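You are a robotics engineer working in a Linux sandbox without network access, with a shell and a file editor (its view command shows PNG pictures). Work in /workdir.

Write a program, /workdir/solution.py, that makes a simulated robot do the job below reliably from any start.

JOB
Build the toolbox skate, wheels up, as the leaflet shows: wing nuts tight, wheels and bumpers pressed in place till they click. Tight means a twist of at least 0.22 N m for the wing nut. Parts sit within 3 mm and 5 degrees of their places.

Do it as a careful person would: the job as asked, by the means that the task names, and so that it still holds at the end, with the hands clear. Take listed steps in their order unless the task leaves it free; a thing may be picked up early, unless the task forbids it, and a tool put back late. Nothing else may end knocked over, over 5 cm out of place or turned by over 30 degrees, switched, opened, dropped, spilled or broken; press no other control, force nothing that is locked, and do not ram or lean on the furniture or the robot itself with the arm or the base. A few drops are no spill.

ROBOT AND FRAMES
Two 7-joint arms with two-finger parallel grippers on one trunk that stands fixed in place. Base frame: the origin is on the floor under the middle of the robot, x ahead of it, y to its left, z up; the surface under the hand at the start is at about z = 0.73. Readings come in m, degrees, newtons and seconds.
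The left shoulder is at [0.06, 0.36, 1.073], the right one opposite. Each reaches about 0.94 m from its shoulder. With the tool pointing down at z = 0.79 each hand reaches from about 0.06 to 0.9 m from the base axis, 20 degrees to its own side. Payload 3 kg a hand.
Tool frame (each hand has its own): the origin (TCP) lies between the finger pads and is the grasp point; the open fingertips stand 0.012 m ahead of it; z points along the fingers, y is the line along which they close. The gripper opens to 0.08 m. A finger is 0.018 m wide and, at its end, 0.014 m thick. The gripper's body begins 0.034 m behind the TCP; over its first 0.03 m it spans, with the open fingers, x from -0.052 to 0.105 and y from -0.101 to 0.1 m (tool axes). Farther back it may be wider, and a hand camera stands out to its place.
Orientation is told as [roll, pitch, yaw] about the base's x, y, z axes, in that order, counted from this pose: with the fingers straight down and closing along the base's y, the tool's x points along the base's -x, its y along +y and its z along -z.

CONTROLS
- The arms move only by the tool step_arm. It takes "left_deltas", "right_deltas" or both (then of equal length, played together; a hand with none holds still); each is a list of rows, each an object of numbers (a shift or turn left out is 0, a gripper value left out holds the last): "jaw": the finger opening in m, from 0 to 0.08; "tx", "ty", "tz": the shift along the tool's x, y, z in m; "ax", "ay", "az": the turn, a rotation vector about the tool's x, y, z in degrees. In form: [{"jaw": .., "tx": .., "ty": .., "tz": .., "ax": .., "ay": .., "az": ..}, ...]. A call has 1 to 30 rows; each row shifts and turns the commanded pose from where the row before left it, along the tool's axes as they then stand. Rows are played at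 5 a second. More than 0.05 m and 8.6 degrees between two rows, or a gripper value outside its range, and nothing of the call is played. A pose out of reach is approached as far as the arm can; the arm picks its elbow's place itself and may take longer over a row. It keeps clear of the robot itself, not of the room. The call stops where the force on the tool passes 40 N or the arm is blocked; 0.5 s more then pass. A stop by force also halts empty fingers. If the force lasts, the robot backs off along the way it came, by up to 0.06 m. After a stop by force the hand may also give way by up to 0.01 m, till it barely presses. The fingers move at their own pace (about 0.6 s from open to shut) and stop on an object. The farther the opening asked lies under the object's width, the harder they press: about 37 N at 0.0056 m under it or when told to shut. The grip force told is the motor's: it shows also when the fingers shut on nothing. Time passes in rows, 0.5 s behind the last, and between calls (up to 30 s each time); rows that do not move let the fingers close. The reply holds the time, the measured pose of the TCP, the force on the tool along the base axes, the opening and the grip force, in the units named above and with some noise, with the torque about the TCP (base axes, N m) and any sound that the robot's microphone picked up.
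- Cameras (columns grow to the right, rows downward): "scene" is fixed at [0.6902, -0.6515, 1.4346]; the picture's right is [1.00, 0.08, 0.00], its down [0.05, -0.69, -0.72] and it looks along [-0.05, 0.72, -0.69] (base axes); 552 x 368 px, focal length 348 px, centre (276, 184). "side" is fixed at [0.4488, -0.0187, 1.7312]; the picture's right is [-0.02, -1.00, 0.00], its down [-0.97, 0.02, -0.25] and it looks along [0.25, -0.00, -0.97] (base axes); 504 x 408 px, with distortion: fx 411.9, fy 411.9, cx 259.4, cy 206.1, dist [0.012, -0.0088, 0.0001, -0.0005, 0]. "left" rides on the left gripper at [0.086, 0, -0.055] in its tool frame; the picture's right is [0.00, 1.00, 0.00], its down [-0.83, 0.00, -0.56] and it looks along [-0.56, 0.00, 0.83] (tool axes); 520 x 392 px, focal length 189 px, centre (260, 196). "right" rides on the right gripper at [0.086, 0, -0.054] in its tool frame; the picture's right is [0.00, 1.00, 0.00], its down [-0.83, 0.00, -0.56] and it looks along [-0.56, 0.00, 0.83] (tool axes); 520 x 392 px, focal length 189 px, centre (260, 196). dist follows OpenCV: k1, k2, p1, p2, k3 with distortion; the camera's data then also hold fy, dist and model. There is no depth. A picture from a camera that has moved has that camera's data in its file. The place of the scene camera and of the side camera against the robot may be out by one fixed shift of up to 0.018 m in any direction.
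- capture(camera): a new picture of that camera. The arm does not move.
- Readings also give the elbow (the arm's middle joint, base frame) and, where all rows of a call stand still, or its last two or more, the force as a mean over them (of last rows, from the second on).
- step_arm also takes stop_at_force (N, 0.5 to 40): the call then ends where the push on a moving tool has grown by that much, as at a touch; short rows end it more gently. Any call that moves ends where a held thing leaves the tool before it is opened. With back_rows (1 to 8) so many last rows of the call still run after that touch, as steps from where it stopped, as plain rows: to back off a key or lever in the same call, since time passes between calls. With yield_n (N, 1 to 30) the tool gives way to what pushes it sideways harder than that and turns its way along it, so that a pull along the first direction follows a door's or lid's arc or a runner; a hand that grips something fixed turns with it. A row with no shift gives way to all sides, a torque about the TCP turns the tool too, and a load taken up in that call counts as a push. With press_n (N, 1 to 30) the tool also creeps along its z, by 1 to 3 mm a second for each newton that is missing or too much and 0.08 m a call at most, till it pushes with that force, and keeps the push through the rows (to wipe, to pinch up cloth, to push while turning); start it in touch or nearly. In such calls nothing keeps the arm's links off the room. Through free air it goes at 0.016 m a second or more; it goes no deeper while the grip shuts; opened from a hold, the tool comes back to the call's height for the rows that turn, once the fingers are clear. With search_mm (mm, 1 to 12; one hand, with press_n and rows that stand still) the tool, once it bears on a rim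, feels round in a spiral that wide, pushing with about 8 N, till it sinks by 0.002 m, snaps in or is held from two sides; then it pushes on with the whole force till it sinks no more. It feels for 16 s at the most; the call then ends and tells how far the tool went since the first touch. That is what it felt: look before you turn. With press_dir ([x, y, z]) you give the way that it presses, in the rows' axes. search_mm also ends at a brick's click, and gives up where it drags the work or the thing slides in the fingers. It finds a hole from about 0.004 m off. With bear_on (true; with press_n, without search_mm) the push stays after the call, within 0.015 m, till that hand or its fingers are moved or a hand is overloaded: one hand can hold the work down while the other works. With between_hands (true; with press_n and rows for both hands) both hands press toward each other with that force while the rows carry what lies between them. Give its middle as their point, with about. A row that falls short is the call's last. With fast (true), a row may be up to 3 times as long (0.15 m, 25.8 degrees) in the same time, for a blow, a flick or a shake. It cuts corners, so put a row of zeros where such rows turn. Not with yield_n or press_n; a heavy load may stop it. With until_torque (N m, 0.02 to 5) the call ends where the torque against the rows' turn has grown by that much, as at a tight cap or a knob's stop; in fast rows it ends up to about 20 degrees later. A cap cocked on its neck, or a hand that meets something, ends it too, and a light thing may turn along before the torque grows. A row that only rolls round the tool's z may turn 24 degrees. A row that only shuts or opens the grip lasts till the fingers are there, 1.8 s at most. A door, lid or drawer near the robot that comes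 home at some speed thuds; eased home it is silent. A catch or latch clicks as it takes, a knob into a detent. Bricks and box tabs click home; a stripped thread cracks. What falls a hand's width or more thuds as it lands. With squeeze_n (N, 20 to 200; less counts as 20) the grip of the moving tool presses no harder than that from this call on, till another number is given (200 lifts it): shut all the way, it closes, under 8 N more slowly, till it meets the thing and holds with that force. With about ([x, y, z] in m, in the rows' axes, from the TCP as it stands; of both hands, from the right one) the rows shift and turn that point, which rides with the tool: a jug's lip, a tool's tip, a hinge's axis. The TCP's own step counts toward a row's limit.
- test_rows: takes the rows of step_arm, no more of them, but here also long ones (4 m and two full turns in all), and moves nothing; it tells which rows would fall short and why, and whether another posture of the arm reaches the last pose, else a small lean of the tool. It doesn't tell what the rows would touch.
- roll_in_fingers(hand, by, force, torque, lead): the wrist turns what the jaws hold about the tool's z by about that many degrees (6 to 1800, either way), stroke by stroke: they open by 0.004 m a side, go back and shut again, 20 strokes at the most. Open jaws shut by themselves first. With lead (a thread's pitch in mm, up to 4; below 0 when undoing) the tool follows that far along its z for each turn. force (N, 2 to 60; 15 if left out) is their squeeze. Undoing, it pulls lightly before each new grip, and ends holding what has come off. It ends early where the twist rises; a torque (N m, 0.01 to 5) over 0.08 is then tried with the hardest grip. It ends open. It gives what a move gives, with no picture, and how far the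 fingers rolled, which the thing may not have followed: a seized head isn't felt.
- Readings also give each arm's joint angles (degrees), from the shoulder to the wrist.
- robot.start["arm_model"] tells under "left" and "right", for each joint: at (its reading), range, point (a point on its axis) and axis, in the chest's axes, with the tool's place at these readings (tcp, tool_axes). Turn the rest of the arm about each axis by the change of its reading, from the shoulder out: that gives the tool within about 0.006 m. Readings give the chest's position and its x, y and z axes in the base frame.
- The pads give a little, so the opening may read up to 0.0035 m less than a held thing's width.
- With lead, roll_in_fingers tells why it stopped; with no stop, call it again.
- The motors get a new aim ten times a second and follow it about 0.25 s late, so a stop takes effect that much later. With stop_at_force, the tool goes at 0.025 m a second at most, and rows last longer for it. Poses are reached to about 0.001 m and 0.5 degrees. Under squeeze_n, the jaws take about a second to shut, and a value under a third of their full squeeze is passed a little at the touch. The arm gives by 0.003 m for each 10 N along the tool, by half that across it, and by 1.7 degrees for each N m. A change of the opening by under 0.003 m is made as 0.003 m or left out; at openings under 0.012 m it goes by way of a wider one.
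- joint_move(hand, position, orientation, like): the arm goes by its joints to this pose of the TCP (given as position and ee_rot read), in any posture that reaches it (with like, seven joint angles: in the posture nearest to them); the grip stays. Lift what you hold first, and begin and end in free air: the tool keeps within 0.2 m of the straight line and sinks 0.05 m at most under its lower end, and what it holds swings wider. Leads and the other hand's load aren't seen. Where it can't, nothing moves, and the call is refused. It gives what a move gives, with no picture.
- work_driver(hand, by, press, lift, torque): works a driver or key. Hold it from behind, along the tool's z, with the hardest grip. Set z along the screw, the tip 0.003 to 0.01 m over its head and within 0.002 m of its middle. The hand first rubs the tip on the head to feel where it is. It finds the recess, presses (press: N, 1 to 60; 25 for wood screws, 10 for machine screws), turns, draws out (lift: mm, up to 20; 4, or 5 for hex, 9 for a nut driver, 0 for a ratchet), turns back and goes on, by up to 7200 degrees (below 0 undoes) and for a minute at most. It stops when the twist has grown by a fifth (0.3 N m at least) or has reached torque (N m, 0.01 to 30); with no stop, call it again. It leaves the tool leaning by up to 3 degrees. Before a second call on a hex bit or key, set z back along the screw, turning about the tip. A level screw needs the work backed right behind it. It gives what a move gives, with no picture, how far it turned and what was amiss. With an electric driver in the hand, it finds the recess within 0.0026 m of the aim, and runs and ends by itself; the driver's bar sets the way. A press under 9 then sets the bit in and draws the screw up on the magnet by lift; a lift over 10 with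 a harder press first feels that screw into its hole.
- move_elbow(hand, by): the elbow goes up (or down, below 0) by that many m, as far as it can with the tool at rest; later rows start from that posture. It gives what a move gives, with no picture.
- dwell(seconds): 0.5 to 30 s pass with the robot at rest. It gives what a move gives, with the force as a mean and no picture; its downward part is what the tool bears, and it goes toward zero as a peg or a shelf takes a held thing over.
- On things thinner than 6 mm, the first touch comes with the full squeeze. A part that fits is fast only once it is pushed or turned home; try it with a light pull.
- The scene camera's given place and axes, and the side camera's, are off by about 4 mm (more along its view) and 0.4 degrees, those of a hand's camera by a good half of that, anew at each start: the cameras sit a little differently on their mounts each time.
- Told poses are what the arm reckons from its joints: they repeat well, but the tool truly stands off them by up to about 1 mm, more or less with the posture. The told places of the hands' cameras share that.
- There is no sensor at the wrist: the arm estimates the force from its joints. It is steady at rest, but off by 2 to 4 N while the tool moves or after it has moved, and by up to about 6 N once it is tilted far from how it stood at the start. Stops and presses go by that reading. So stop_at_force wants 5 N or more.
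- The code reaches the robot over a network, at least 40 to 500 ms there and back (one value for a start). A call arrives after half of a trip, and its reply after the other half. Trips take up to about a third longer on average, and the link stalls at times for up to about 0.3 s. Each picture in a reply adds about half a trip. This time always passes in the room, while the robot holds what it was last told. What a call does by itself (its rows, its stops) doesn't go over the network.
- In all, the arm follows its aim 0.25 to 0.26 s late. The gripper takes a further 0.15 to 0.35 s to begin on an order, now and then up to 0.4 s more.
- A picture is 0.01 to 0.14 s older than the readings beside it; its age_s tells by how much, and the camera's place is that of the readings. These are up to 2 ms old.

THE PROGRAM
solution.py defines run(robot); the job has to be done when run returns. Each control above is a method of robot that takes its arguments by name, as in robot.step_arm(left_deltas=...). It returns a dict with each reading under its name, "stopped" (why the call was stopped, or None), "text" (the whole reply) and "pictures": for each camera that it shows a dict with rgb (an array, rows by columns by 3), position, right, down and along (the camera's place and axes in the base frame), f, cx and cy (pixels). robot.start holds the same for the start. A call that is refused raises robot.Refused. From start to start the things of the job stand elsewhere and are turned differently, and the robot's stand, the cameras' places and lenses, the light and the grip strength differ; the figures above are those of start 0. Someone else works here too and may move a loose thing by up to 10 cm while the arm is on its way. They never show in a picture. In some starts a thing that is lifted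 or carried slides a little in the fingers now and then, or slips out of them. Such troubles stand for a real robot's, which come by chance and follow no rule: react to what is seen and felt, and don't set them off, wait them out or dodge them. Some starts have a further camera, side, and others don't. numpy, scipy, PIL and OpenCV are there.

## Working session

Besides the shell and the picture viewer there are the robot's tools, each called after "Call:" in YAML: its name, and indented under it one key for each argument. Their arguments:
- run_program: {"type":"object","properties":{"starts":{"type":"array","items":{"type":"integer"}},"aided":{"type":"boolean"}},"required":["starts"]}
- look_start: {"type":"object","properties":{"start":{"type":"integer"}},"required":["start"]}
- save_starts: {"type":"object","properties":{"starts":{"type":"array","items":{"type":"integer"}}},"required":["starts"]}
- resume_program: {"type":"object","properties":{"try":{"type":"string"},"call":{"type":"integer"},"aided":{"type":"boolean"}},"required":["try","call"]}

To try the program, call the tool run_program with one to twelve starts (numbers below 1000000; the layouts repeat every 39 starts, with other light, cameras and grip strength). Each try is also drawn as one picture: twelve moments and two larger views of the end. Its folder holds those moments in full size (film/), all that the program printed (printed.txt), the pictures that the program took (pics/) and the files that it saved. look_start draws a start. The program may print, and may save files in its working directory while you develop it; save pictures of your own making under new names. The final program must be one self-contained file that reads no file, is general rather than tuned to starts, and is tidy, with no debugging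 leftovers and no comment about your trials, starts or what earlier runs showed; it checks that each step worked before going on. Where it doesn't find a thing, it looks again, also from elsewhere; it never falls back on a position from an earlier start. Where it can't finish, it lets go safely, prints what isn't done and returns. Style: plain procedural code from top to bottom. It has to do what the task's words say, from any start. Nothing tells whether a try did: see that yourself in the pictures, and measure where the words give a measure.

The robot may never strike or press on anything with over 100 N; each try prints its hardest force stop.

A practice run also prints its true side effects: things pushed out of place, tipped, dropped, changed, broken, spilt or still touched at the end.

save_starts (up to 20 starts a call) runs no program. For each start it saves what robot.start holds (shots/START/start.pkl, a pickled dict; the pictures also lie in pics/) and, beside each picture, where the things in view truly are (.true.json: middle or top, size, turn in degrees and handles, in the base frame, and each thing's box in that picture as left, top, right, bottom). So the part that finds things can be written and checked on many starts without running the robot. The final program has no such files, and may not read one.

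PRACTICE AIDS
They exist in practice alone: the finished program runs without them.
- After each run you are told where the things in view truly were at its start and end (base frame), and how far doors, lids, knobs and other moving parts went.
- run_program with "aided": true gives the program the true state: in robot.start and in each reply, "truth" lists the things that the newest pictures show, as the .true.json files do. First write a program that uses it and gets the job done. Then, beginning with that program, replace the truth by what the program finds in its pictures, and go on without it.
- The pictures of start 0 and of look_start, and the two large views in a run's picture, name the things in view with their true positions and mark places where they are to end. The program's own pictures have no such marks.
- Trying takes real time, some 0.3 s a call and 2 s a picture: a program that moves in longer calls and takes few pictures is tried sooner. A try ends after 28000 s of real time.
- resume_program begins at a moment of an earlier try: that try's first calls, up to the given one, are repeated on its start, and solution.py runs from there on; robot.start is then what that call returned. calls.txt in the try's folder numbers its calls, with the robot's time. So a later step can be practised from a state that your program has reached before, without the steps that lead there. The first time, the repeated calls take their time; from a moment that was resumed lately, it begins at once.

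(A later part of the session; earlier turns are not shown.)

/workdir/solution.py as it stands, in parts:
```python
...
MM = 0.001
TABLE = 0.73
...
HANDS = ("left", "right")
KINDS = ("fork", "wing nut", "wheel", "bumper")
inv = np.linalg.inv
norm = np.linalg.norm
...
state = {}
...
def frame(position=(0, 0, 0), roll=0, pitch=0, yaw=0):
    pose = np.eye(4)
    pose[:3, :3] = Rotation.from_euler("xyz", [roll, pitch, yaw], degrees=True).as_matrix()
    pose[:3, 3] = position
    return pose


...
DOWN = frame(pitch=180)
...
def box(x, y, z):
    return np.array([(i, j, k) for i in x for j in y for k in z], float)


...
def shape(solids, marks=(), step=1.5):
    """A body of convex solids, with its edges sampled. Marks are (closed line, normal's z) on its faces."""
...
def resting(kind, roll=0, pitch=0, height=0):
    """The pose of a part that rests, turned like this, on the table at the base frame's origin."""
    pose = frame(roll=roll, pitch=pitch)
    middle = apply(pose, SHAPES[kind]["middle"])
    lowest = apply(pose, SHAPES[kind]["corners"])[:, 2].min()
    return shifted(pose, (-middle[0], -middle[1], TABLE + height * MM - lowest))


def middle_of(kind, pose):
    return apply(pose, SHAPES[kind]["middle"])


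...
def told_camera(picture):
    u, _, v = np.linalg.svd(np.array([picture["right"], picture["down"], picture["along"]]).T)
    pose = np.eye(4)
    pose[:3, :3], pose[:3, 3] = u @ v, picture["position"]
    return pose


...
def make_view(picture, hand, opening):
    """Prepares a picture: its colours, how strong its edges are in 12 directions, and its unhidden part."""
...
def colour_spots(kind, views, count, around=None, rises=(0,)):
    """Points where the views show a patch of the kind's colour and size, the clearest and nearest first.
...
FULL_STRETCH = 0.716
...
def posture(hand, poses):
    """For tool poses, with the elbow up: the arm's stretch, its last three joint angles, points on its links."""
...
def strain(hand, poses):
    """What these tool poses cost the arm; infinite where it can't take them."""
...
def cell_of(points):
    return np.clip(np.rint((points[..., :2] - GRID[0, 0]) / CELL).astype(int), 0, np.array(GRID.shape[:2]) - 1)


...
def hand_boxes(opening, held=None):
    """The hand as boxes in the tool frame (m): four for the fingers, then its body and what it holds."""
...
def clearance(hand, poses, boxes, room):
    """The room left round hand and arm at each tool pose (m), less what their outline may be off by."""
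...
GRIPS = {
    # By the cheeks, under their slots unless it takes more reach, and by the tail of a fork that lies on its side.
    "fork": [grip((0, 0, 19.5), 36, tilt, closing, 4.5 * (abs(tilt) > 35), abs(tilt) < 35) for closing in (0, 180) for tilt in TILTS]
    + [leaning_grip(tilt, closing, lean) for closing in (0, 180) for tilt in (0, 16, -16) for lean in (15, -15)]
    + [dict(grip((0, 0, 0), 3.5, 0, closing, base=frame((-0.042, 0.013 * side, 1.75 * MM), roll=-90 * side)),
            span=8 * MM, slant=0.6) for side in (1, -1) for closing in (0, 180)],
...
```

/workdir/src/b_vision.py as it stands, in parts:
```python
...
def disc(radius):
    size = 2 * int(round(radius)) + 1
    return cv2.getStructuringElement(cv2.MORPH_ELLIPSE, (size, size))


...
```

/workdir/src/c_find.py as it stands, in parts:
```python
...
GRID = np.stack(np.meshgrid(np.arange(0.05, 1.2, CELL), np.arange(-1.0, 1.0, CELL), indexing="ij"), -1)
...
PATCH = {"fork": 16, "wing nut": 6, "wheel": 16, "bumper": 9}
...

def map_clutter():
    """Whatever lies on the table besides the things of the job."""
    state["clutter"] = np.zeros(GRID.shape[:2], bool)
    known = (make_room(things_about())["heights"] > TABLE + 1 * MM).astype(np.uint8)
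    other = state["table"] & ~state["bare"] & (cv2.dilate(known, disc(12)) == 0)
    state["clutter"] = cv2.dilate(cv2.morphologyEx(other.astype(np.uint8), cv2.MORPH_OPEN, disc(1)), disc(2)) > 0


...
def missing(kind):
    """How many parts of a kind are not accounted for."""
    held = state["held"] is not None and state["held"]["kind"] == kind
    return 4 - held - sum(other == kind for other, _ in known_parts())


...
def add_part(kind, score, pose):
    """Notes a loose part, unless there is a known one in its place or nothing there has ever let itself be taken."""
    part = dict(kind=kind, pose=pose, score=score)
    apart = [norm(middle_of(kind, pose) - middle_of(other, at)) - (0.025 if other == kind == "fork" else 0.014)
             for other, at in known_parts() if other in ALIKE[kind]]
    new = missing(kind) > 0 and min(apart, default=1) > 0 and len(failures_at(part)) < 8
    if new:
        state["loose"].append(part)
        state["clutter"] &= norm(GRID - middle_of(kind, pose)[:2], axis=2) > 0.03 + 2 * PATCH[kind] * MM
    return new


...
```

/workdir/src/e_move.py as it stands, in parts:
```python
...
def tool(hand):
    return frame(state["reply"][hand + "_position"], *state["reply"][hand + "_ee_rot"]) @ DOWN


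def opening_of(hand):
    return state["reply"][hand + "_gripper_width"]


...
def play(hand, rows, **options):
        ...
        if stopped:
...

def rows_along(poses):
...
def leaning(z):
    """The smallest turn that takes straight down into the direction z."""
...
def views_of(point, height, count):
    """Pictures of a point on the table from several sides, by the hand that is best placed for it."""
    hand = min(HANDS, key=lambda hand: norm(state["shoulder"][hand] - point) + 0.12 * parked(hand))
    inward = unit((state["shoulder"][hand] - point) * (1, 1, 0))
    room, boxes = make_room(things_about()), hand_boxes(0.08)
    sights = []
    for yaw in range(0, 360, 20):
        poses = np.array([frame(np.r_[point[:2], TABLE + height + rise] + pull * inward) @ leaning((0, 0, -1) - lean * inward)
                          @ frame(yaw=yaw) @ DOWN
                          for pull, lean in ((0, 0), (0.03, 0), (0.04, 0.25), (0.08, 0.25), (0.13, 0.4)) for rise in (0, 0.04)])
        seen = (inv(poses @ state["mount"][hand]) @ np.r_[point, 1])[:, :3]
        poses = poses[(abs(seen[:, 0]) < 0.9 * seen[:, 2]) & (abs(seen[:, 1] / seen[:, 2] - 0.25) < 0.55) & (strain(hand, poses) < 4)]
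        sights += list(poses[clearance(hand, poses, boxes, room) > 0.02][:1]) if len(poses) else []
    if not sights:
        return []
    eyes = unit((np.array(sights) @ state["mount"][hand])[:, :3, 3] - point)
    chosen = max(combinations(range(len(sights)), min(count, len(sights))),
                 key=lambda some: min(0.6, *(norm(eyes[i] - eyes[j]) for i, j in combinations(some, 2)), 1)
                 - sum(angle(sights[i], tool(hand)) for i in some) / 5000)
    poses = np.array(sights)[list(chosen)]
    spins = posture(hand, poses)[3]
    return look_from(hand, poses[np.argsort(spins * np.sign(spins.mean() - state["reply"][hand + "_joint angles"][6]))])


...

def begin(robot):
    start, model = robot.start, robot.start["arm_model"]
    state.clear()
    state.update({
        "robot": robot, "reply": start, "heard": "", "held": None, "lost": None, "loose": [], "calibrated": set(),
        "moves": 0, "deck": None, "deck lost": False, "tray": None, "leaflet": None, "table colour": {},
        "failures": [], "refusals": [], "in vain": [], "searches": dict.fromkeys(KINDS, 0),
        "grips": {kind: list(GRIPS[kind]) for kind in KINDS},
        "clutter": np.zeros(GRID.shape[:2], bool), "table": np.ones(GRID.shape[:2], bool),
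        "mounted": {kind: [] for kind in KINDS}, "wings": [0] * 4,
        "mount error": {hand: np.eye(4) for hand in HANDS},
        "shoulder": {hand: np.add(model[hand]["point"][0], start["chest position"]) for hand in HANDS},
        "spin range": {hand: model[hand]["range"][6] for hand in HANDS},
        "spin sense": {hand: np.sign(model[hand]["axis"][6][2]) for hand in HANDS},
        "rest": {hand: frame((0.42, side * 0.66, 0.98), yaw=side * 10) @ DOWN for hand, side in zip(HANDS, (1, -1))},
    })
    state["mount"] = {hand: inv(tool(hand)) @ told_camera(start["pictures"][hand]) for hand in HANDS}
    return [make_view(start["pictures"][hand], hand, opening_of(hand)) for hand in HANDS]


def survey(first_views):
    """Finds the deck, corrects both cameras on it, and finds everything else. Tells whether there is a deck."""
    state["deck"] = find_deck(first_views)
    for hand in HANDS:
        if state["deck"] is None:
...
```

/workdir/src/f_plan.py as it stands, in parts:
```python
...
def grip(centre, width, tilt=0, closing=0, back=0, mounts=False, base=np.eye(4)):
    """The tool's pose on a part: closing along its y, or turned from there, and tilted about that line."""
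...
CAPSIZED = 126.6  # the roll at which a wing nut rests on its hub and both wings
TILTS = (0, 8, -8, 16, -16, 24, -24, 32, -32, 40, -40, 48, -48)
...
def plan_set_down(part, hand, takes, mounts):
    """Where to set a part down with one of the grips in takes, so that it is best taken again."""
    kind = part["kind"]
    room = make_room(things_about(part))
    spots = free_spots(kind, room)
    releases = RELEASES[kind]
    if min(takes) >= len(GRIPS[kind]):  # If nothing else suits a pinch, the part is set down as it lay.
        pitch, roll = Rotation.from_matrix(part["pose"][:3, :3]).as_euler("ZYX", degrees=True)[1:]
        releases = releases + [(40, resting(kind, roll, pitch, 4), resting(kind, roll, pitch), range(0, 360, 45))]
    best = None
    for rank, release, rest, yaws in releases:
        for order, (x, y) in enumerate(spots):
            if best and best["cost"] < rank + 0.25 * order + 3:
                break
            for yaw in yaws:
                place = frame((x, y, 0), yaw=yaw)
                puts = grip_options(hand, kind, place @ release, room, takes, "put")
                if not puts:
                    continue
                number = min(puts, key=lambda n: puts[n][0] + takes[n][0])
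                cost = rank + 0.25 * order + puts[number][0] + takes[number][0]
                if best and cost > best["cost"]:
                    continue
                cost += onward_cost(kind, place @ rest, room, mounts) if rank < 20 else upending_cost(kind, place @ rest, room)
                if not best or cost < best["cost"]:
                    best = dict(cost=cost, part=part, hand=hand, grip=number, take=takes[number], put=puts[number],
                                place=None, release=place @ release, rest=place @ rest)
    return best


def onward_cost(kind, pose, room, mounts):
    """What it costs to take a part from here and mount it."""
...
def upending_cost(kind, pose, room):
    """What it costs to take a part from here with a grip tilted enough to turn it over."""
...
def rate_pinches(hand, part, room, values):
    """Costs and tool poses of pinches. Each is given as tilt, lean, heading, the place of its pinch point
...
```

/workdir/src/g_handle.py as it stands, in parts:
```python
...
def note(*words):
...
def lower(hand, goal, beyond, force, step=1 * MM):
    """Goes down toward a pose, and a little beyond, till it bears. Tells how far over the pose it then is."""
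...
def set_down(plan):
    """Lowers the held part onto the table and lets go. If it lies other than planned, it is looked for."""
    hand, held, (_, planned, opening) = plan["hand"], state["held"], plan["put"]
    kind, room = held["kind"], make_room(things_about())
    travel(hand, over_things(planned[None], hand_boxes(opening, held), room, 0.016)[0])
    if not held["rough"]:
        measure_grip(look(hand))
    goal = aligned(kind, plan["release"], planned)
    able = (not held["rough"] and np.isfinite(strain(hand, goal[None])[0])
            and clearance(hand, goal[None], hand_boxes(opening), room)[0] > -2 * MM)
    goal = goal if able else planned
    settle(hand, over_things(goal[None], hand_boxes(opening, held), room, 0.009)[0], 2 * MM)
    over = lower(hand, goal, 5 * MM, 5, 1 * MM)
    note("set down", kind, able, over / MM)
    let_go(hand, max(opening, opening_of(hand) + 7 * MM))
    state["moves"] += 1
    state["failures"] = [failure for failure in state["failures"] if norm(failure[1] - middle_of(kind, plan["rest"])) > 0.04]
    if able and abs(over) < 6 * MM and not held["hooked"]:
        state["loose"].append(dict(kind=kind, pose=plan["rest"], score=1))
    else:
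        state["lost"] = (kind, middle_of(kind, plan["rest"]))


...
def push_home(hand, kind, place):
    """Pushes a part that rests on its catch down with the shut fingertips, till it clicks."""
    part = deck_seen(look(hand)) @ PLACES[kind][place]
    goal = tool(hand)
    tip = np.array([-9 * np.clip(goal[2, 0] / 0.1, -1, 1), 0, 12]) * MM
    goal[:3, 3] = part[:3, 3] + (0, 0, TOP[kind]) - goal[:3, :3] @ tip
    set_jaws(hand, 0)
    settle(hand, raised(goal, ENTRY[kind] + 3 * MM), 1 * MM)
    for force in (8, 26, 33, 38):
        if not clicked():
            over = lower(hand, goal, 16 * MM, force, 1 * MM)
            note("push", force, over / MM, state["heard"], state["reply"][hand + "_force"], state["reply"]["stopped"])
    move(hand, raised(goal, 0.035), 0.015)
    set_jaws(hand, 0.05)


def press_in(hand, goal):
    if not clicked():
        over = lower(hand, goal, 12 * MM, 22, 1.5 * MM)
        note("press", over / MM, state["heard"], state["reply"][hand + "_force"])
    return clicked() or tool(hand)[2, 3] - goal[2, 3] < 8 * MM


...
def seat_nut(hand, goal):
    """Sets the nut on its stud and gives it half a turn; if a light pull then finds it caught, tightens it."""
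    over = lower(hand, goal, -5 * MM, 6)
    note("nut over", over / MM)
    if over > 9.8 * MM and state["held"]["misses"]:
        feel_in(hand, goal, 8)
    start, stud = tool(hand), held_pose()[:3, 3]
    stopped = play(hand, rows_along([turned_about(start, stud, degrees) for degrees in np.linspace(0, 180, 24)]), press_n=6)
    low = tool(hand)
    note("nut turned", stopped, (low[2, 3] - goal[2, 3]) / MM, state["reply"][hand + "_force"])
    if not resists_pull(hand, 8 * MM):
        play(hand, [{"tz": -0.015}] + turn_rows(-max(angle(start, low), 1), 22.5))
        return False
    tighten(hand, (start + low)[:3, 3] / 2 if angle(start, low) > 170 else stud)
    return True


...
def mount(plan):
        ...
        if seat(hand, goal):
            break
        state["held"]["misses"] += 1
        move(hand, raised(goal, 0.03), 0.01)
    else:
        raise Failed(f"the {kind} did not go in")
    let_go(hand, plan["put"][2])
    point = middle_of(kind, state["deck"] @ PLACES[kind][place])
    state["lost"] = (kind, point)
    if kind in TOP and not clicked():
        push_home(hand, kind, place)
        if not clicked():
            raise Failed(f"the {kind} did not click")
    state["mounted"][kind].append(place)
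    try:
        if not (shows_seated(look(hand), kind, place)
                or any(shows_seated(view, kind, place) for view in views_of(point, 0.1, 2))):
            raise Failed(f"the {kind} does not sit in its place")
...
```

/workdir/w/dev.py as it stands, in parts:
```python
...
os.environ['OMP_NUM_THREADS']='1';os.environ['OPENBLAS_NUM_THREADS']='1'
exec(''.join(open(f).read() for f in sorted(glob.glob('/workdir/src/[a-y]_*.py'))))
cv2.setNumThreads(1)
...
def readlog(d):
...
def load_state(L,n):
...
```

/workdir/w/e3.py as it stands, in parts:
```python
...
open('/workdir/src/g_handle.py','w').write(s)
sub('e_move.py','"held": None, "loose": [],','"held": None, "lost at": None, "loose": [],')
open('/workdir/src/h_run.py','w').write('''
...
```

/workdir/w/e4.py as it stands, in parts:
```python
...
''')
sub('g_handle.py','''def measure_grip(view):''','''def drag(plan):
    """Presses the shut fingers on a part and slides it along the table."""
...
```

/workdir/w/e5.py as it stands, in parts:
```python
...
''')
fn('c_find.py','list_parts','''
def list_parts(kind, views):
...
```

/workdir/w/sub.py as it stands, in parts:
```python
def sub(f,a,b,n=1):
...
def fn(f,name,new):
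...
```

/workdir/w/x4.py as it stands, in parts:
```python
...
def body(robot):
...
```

View /workdir/w/m.png

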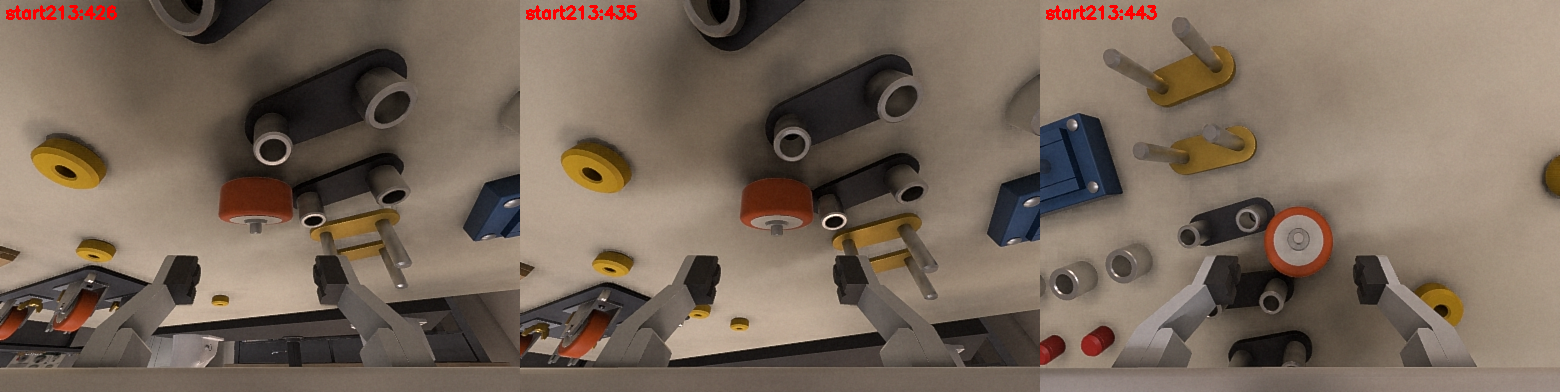

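```bash
cd /workdir/src; cat > /tmp/e6.py <<'E'
from sub import *
sub('c_find.py','''        state["clutter"] &= norm(GRID - middle_of(kind, pose)[:2], axis=2) > 0.03 + 2 * PATCH[kind] * MM
''','''        # A part that the survey overlooked was mapped as clutter; one that fell may lie among real clutter.
        margin = 0.03 if kind in state["overlooked"] else 0.008 * state["searches"][kind]
        state["clutter"] &= norm(GRID - middle_of(kind, pose)[:2], axis=2) > margin + 2 * PATCH[kind] * MM
''')
sub('e_move.py','''    map_clutter()
    return True''','''    map_clutter()
    state["overlooked"] = [kind for kind in KINDS if missing(kind)]
    return True''')
fn('e_move.py','begin','''
def begin(robot):
    """Sets up what is known at the start, and gives the hands' first views."""
    start, model = robot.start, robot.start["arm_model"]
    state.clear()
    state.update({
        # The robot.
        "robot": robot, "reply": start, "heard": "", "held": None,
        "shoulder": {hand: np.add(model[hand]["point"][0], start["chest position"]) for hand in HANDS},
        "spin range": {hand: model[hand]["range"][6] for hand in HANDS},
        "spin sense": {hand: np.sign(model[hand]["axis"][6][2]) for hand in HANDS},
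        "rest": {hand: frame((0.42, side * 0.66, 0.98), yaw=side * 10) @ DOWN for hand, side in zip(HANDS, (1, -1))},
        "mount error": {hand: np.eye(4) for hand in HANDS}, "calibrated": set(), "table colour": {},
        # The room.
        "deck": None, "tray": None, "leaflet": None, "loose": [], "overlooked": [],
        "table": np.ones(GRID.shape[:2], bool), "clutter": np.zeros(GRID.shape[:2], bool),
        # The work so far.
        "mounted": {kind: [] for kind in KINDS}, "wings": [0] * 4, "moves": 0, "lost": None, "deck lost": False,
        "failures": [], "refusals": [], "in vain": [], "searches": dict.fromkeys(KINDS, 0),
        "grips": {kind: list(GRIPS[kind]) for kind in KINDS},
    })
    state["mount"] = {hand: inv(tool(hand)) @ told_camera(start["pictures"][hand]) for hand in HANDS}
    return [make_view(start["pictures"][hand], hand, opening_of(hand)) for hand in HANDS]
''')
sub('g_handle.py','''            over = lower(hand, goal, 16 * MM, force, 1 * MM)
            note("push", force, over / MM, ''','''            lower(hand, goal, 16 * MM, force, 1 * MM)
            note("push", force, (tool(hand) - goal)[2, 3] / MM, ''')
sub('g_handle.py','''        over = lower(hand, goal, 12 * MM, 22, 1.5 * MM)
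        note("press", over / MM, ''','''        lower(hand, goal, 12 * MM, 22, 1.5 * MM)
        note("press", (tool(hand) - goal)[2, 3] / MM, ''')
sub('g_handle.py','''    stopped = play(hand, rows_along([turned_about''','''    play(hand, rows_along([turned_about''')
sub('g_handle.py','''note("nut turned", stopped, ''','''note("nut turned", state["reply"]["stopped"], ''')
E
PYTHONPATH=/workdir/w python3 /tmp/e6.py; cd /workdir; cat > w/final.py <<'E'
import glob,re,ast
s=''.join(open(f).read() for f in sorted(glob.glob('/workdir/src/[a-y]_*.py')))
s=re.sub(r'def note\(\*words\):\n    pass\n\n\n','',s)
s=re.sub(r'def shown\(.*\n.*\n\n\n','',s)
s=re.sub(r'(?m)^ *note\(.*\n','',s)
open('/workdir/solution.py','w').write(s)
t=ast.parse(s);names=[n.id for n in ast.walk(t) if isinstance(n,ast.Name) and isinstance(n.ctx,ast.Load)]
for n in t.body:
    if isinstance(n,ast.FunctionDef):
        if n.name not in names and n.name!='run': print('unused function',n.name)
        loads={x.id for x in ast.walk(n) if isinstance(x,ast.Name) and isinstance(x.ctx,ast.Load)}
        for x in ast.walk(n):
            if isinstance(x,ast.Name) and isinstance(x.ctx,ast.Store) and x.id not in loads and x.id!='_': print('unused',n.name,x.id)
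        for a in n.args.args:
            if a.arg not in loads: print('unused arg',n.name,a.arg)
    if isinstance(n,ast.Assign):
        for x in ast.walk(n):
            if isinstance(x,ast.Name) and isinstance(x.ctx,ast.Store) and x.id not in names: print('unused const',x.id)
    if isinstance(n,(ast.Import,ast.ImportFrom)):
        for a in n.names:
            if (a.asname or a.name) not in names: print('unused import',a.name)
import builtins
stores={x.id for x in ast.walk(t) if isinstance(x,ast.Name) and isinstance(x.ctx,ast.Store)}|{x.name for x in ast.walk(t) if isinstance(x,(ast.FunctionDef,ast.ClassDef,ast.ExceptHandler))}|{x.arg for x in ast.walk(t) if isinstance(x,ast.arg)}|{a.asname or a.name for n in t.body if isinstance(n,(ast.Import,ast.ImportFrom)) for a in n.names}
print('undefined',set(names)-stores-set(dir(builtins)))
print(len(s.split('\n')),'lines; longest',max(map(len,s.split('\n'))),sum(len(l)>125 for l in s.split('\n')))
E
python3 w/final.py; sed -n '1,32p' solution.py; sed -n '/-- pictures/,/-- fitting outlines/p' solution.py | head -130; grep -n "^# ---" solution.py
```

```text
undefined set()
2073 lines; longest 134 11
"""Builds the toolbox skate in the leaflet's order: forks, wing nuts, wheels, corner bumpers.

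The parts are found by fitting their outlines to the pictures of the hand cameras. Each is taken with
a grip that also suits its place on the deck; where there is none, it is set down and taken afresh.
Poses are 4 x 4 matrices in the base frame. Lengths are in m, but the parts' dimensions are in mm.
"""
from itertools import combinations

import cv2
import numpy as np
from scipy.spatial import ConvexHull
from scipy.spatial.transform import Rotation

MM = 0.001
TABLE = 0.73
DECK_TOP = TABLE + 8 * MM
HANDS = ("left", "right")
KINDS = ("fork", "wing nut", "wheel", "bumper")
inv = np.linalg.inv
norm = np.linalg.norm

# What is known of the robot and the room; filled in as the job goes on.
state = {}


class Failed(Exception):
    """A step did not work; it may be tried again."""


# ---------------------------------------------------------------- poses

def frame(position=(0, 0, 0), roll=0, pitch=0, yaw=0):
# ---------------------------------------------------------------- pictures

def told_camera(picture):
    u, _, v = np.linalg.svd(np.array([picture["right"], picture["down"], picture["along"]]).T)
    pose = np.eye(4)
    pose[:3, :3], pose[:3, 3] = u @ v, picture["position"]
    return pose


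def camera(view):
    return view["told"] @ state["mount error"][view["hand"]]


def to_pixels(view, points):
    """Points in the camera's frame as (column, row)."""
    return view["centre"] + view["f"] * points[..., :2] / np.maximum(points[..., 2:], 0.005)


def project(view, points):
    return to_pixels(view, apply(inv(camera(view)), points))


def pixel_values(image, pixels):
    """The image at these pixels; zero outside it."""
    columns = np.clip(np.rint(pixels[..., 0]), -1, image.shape[1]).astype(int)
    rows = np.clip(np.rint(pixels[..., 1]), -1, image.shape[0]).astype(int)
    inside = (columns >= 0) & (columns < image.shape[1]) & (rows >= 0) & (rows < image.shape[0])
    return image[rows * inside, columns * inside] * inside


def silhouette(view, solids, margin=0):
    """The pixels that convex solids (base frame) cover."""
    mask = np.zeros(view["lab"].shape[:2], np.uint8)
    to_camera = inv(camera(view))
    for corners in solids:
        corners = apply(to_camera, corners)
        if corners[:, 2].min() > 0.01:
            outline = cv2.convexHull(np.rint(to_pixels(view, corners) * 8).astype(np.int32))
            cv2.fillConvexPoly(mask, outline, 1, shift=3)
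    return cv2.dilate(mask, disc(margin)) > 0


def disc(radius):
    size = 2 * int(round(radius)) + 1
    return cv2.getStructuringElement(cv2.MORPH_ELLIPSE, (size, size))


def solids_at(kind, pose):
    return [apply(pose, corners) for corners in SHAPES[kind]["solids"]]


def make_view(picture, hand, opening):
    """Prepares a picture: its colours, how strong its edges are in 12 directions, and its unhidden part."""
    rgb = picture["rgb"].astype(np.float32)
    lab = cv2.GaussianBlur(cv2.cvtColor(rgb / 255, cv2.COLOR_RGB2Lab), (0, 0), 0.6)
    log = np.log(cv2.GaussianBlur(rgb, (0, 0), 0.8) + 4)
    across = cv2.Sobel(lab, cv2.CV_32F, 1, 0) / 4
    down = cv2.Sobel(lab, cv2.CV_32F, 0, 1) / 4
    grain = np.median(np.sqrt((across ** 2 + down ** 2).sum(2)))
    slopes = [norm(across * np.float32(np.cos(a)) + down * np.float32(np.sin(a)), axis=2)
              for a in np.arange(12) * np.pi / 12]
    edges = [(255 * np.maximum(slopes[i] - slopes[i - 6], 0) / (slopes[i] + slopes[i - 6] + 3 * grain + 1)).astype(np.uint8)
             for i in range(12)]
    told = told_camera(picture)
    view = dict(hand=hand, told=told, tool=told @ inv(state["mount"][hand]), f=picture["f"], lab=lab, grain=grain,
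                centre=np.array([picture["cx"], picture["cy"]]) - 0.5, edges=np.array(edges),
                warm=log[..., 0] - log[..., 2], red=log[..., 0] - log[..., 1], light=log.mean(2), opening=opening)
    mask_hand(view)
    return view


def mask_hand(view):
    palm = box((-21, 21), (-102, 102), (-34.5, -60)) * MM
    solids = [apply(view["tool"], corners) for corners in finger_solids(view["opening"]) + [palm]]
    view["clear"] = ~silhouette(view, solids, 2 if view["hand"] in state["calibrated"] else 12)
    view["clear"][:4] = view["clear"][:, :4] = view["clear"][:, -4:] = False


def add_colours(view):
    """Marks the pixels that have each kind's colour, judged against the table's own."""
    warm, red, deck_light = state["table colour"][view["hand"]]
    plain = (abs(view["warm"] - warm - 0.025) < 0.08) & (abs(view["red"] - red) < 0.06) & view["clear"]
    small = cv2.resize(np.dstack([plain * (view["warm"] - warm), plain]), None, fx=0.125, fy=0.125,
                       interpolation=cv2.INTER_AREA)
    drift = cv2.resize(cv2.GaussianBlur(small, (0, 0), 5), plain.shape[::-1])
    warm = view["warm"] - warm - drift[..., 0] / (drift[..., 1] + 0.05)
    red = view["red"] - red
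    orange = (warm > 0.45) & (red > 0.45)
    yellow = (red < 0.4) & (warm > 2.5 * red)
    steel = (warm < -0.08) & (warm > -0.5) & (abs(red + 0.03) < 0.12) & (view["light"] > deck_light + 0.2)
    view["colour"] = {"fork": steel, "wing nut": yellow & (warm > 0.28), "wheel": orange, "bumper": yellow & (warm > 0.5),
                      "tray": (warm > 0.25) & ~orange,
                      "table": (warm > -0.07) & (warm < 0.25) & (abs(red) < 0.12)}


def hiding(view, things):
    """A copy of the view without the pixels that these (kind, pose) cover."""
    solids = [corners for kind, pose in things for corners in solids_at(kind, pose)]
    return dict(view, clear=view["clear"] & ~silhouette(view, solids, 2))


# ---------------------------------------------------------------- fitting outlines
30:# ---------------------------------------------------------------- poses
85:# ---------------------------------------------------------------- shapes
212:# ---------------------------------------------------------------- pictures
313:# ---------------------------------------------------------------- fitting outlines
472:# ---------------------------------------------------------------- finding things
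749:# ---------------------------------------------------------------- reach and clearance
864:# ---------------------------------------------------------------- moving
1083:# ---------------------------------------------------------------- looking round
1241:# ---------------------------------------------------------------- choosing grips
1553:# ---------------------------------------------------------------- taking and setting down
1749:# ---------------------------------------------------------------- mounting
1983:# ---------------------------------------------------------------- the job
```

```bash
cd /workdir; awk 'length>124 {print FILENAME": "$0}' src/*.py | grep -v "note(" | grep -v "Rotation.from_matrix((inv(axes)"
```

```text
src/b_vision.py:     images = [np.array([cv2.GaussianBlur(cv2.dilate(np.minimum(edge, 150) * view["clear"], disc(slack)), (0, 0), 0.8 * slack)
src/e_move.py:         poses = np.array([frame(np.r_[point[:2], TABLE + height + rise] + pull * inward) @ leaning((0, 0, -1) - lean * inward)
src/e_move.py:                           for pull, lean in ((0, 0), (0.03, 0), (0.04, 0.25), (0.08, 0.25), (0.13, 0.4)) for rise in (0, 0.04)])
src/e_move.py:         poses = poses[(abs(seen[:, 0]) < 0.9 * seen[:, 2]) & (abs(seen[:, 1] / seen[:, 2] - 0.25) < 0.55) & (strain(hand, poses) < 4)]
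src/e_move.py:     spots = sorted(colour_spots(kind, views, 16, around, (0, 10 * MM, 20 * MM)), key=lambda spot: doubts[tuple(cell_of(spot))])
src/f_plan.py:     "fork": [grip((0, 0, 19.5), 36, tilt, closing, 4.5 * (abs(tilt) > 35), abs(tilt) < 35) for closing in (0, 180) for tilt in TILTS]
src/f_plan.py:     + [dict(grip((0, -6, TABLE / MM + tip_depth(tilt) + 1.5), 35, -k * tilt, k * 90, base=inv(resting("wing nut", CAPSIZED))),
src/f_plan.py:                 cost += onward_cost(kind, place @ rest, room, mounts) if rank < 20 else upending_cost(kind, place @ rest, room)
src/f_plan.py:     grid = box(*(np.arange(low + 1 * MM, high, 3 * MM) for low, high in zip(body["corners"].min(0), body["corners"].max(0))))
src/f_plan.py:         cost, pose, opening = min(zip(*rate_pinches(hand, part, room, values), values[:, 6] * MM), key=lambda pinch: pinch[0])
src/f_plan.py:             state["grips"][kind].append(dict(grip((0, 0, 0), opening / MM - 9), pose=on_part, held=on_part, slant=0.6, rough=True))
src/g_handle.py:     poses = poses[(clearance(hand, poses, hand_boxes(opening), room) > least) & (posture(hand, poses)[0] < FULL_STRETCH + 1 * MM)]
src/g_handle.py:     tipped = [at @ frame(pitch=pitch) @ start for start in spun for pitch in range(-42, 43, 6) if kind == "fork" or abs(pitch) < 25]
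src/g_handle.py:     state["failures"] = [failure for failure in state["failures"] if norm(failure[1] - middle_of(kind, plan["rest"])) > 0.04]
```

```bash
cd /workdir/src; cat > /tmp/e7.py <<'E'
from sub import *
sub('b_vision.py','''    images = [np.array([cv2.GaussianBlur(cv2.dilate(np.minimum(edge, 150) * view["clear"], disc(slack)), (0, 0), 0.8 * slack)
                        for edge in view["edges"]]) for view in views]
''','''    widened = [[cv2.dilate(np.minimum(edge, 150) * view["clear"], disc(slack)) for edge in view["edges"]] for view in views]
    images = [np.array([cv2.GaussianBlur(edge, (0, 0), 0.8 * slack) for edge in edges]) for edges in widened]
''')
sub('e_move.py','''    sights = []
    for yaw in range(0, 360, 20):
        poses = np.array([frame(np.r_[point[:2], TABLE + height + rise] + pull * inward) @ leaning((0, 0, -1) - lean * inward)
                          @ frame(yaw=yaw) @ DOWN
                          for pull, lean in ((0, 0), (0.03, 0), (0.04, 0.25), (0.08, 0.25), (0.13, 0.4)) for rise in (0, 0.04)])
        seen = (inv(poses @ state["mount"][hand]) @ np.r_[point, 1])[:, :3]
        poses = poses[(abs(seen[:, 0]) < 0.9 * seen[:, 2]) & (abs(seen[:, 1] / seen[:, 2] - 0.25) < 0.55) & (strain(hand, poses) < 4)]
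''','''    stands = np.array([frame(np.r_[point[:2], TABLE + height + rise] + pull * inward) @ leaning((0, 0, -1) - lean * inward)
                       for pull, lean in ((0, 0), (0.03, 0), (0.04, 0.25), (0.08, 0.25), (0.13, 0.4)) for rise in (0, 0.04)])
    sights = []
    for yaw in range(0, 360, 20):
        poses = stands @ frame(yaw=yaw) @ DOWN
        x, y, z, _ = (inv(poses @ state["mount"][hand]) @ np.r_[point, 1]).T
        poses = poses[(abs(x) < 0.9 * z) & (abs(y / z - 0.25) < 0.55) & (strain(hand, poses) < 4)]
''')
sub('e_move.py','''    spots = sorted(colour_spots(kind, views, 16, around, (0, 10 * MM, 20 * MM)), key=lambda spot: doubts[tuple(cell_of(spot))])
''','''    spots = colour_spots(kind, views, 16, around, (0, 10 * MM, 20 * MM))
    spots.sort(key=lambda spot: doubts[tuple(cell_of(spot))])
''')
sub('f_plan.py','''abs(tilt) < 35) for closing in (0, 180) for tilt in TILTS]
''','''abs(tilt) < 35)
             for closing in (0, 180) for tilt in TILTS]
''')
sub('f_plan.py','''35, -k * tilt, k * 90, base=inv(resting("wing nut", CAPSIZED))),
            rough=True, dips=True) for tilt in (0, 10, 20) for k in (1, -1)],''','''35, -k * tilt, k * 90,
                 base=inv(resting("wing nut", CAPSIZED))), rough=True, dips=True) for tilt in (0, 10, 20) for k in (1, -1)],''')
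sub('f_plan.py','''                cost += onward_cost(kind, place @ rest, room, mounts) if rank < 20 else upending_cost(kind, place @ rest, room)
''','''                lying = place @ rest
                cost += onward_cost(kind, lying, room, mounts) if rank < 20 else upending_cost(kind, lying, room)
''')
sub('f_plan.py','release=place @ release, rest=place @ rest)','release=place @ release, rest=lying)')
sub('f_plan.py','''    grid = box(*(np.arange(low + 1 * MM, high, 3 * MM) for low, high in zip(body["corners"].min(0), body["corners"].max(0))))
''','''    extent = zip(body["corners"].min(0), body["corners"].max(0))
    grid = box(*(np.arange(low + 1 * MM, high, 3 * MM) for low, high in extent))
''')
sub('f_plan.py','''        cost, pose, opening = min(zip(*rate_pinches(hand, part, room, values), values[:, 6] * MM), key=lambda pinch: pinch[0])
''','''        rated = zip(*rate_pinches(hand, part, room, values), values[:, 6] * MM)
        cost, pose, opening = min(rated, key=lambda item: item[0])
''')
sub('f_plan.py','''            state["grips"][kind].append(dict(grip((0, 0, 0), opening / MM - 9), pose=on_part, held=on_part, slant=0.6, rough=True))
''','''            pinch = dict(grip((0, 0, 0), opening / MM - 9), pose=on_part, held=on_part, slant=0.6, rough=True)
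            state["grips"][kind].append(pinch)
''')
sub('g_handle.py','''    poses = poses[(clearance(hand, poses, hand_boxes(opening), room) > least) & (posture(hand, poses)[0] < FULL_STRETCH + 1 * MM)]
''','''    in_reach = posture(hand, poses)[0] < FULL_STRETCH + 1 * MM
    poses = poses[in_reach & (clearance(hand, poses, hand_boxes(opening), room) > least)]
''')
sub('g_handle.py','''    tipped = [at @ frame(pitch=pitch) @ start for start in spun for pitch in range(-42, 43, 6) if kind == "fork" or abs(pitch) < 25]
''','''    most = 42 if kind == "fork" else 24
    tipped = [at @ frame(pitch=pitch) @ start for start in spun for pitch in range(-most, most + 1, 6)]
''')
sub('g_handle.py','''    state["failures"] = [failure for failure in state["failures"] if norm(failure[1] - middle_of(kind, plan["rest"])) > 0.04]
''','''    point = middle_of(kind, plan["rest"])
    state["failures"] = [failure for failure in state["failures"] if norm(failure[1] - point) > 0.04]
''')
sub('g_handle.py','''        state["lost"] = (kind, middle_of(kind, plan["rest"]))
''','''        state["lost"] = (kind, point)
''')
E
PYTHONPATH=/workdir/w python3 /tmp/e7.py; cd /workdir; python3 w/final.py; grep -n -E "note|shown\(|open\(|pickle|import" solution.py; cp solution.py final_v1.py; cp -r src src_bak_v1; cd w; cat > t58.py <<'E'
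exec(open('dev.py').read())
L=readlog('044_start213');load_state(L,421);state['loose']=[p for p in state['loose'] if p['kind']!='wheel']
print(state['clutter'].sum())
def look_from(hand,poses): print(hand,len(poses),[np.round(p[:3,3],3) for p in poses]);return []
views_of(np.array([.7,-.3,.75]),.085,3)
E
python3 t58.py
```

```text
undefined set()
2082 lines; longest 125 0
7:from itertools import combinations
9:import cv2
10:import numpy as np
11:from scipy.spatial import ConvexHull
12:from scipy.spatial.transform import Rotation
16708
right 3 [array([ 0.7  , -0.3  ,  0.815]), array([ 0.7  , -0.3  ,  0.815]), array([ 0.7  , -0.3  ,  0.815])]
```

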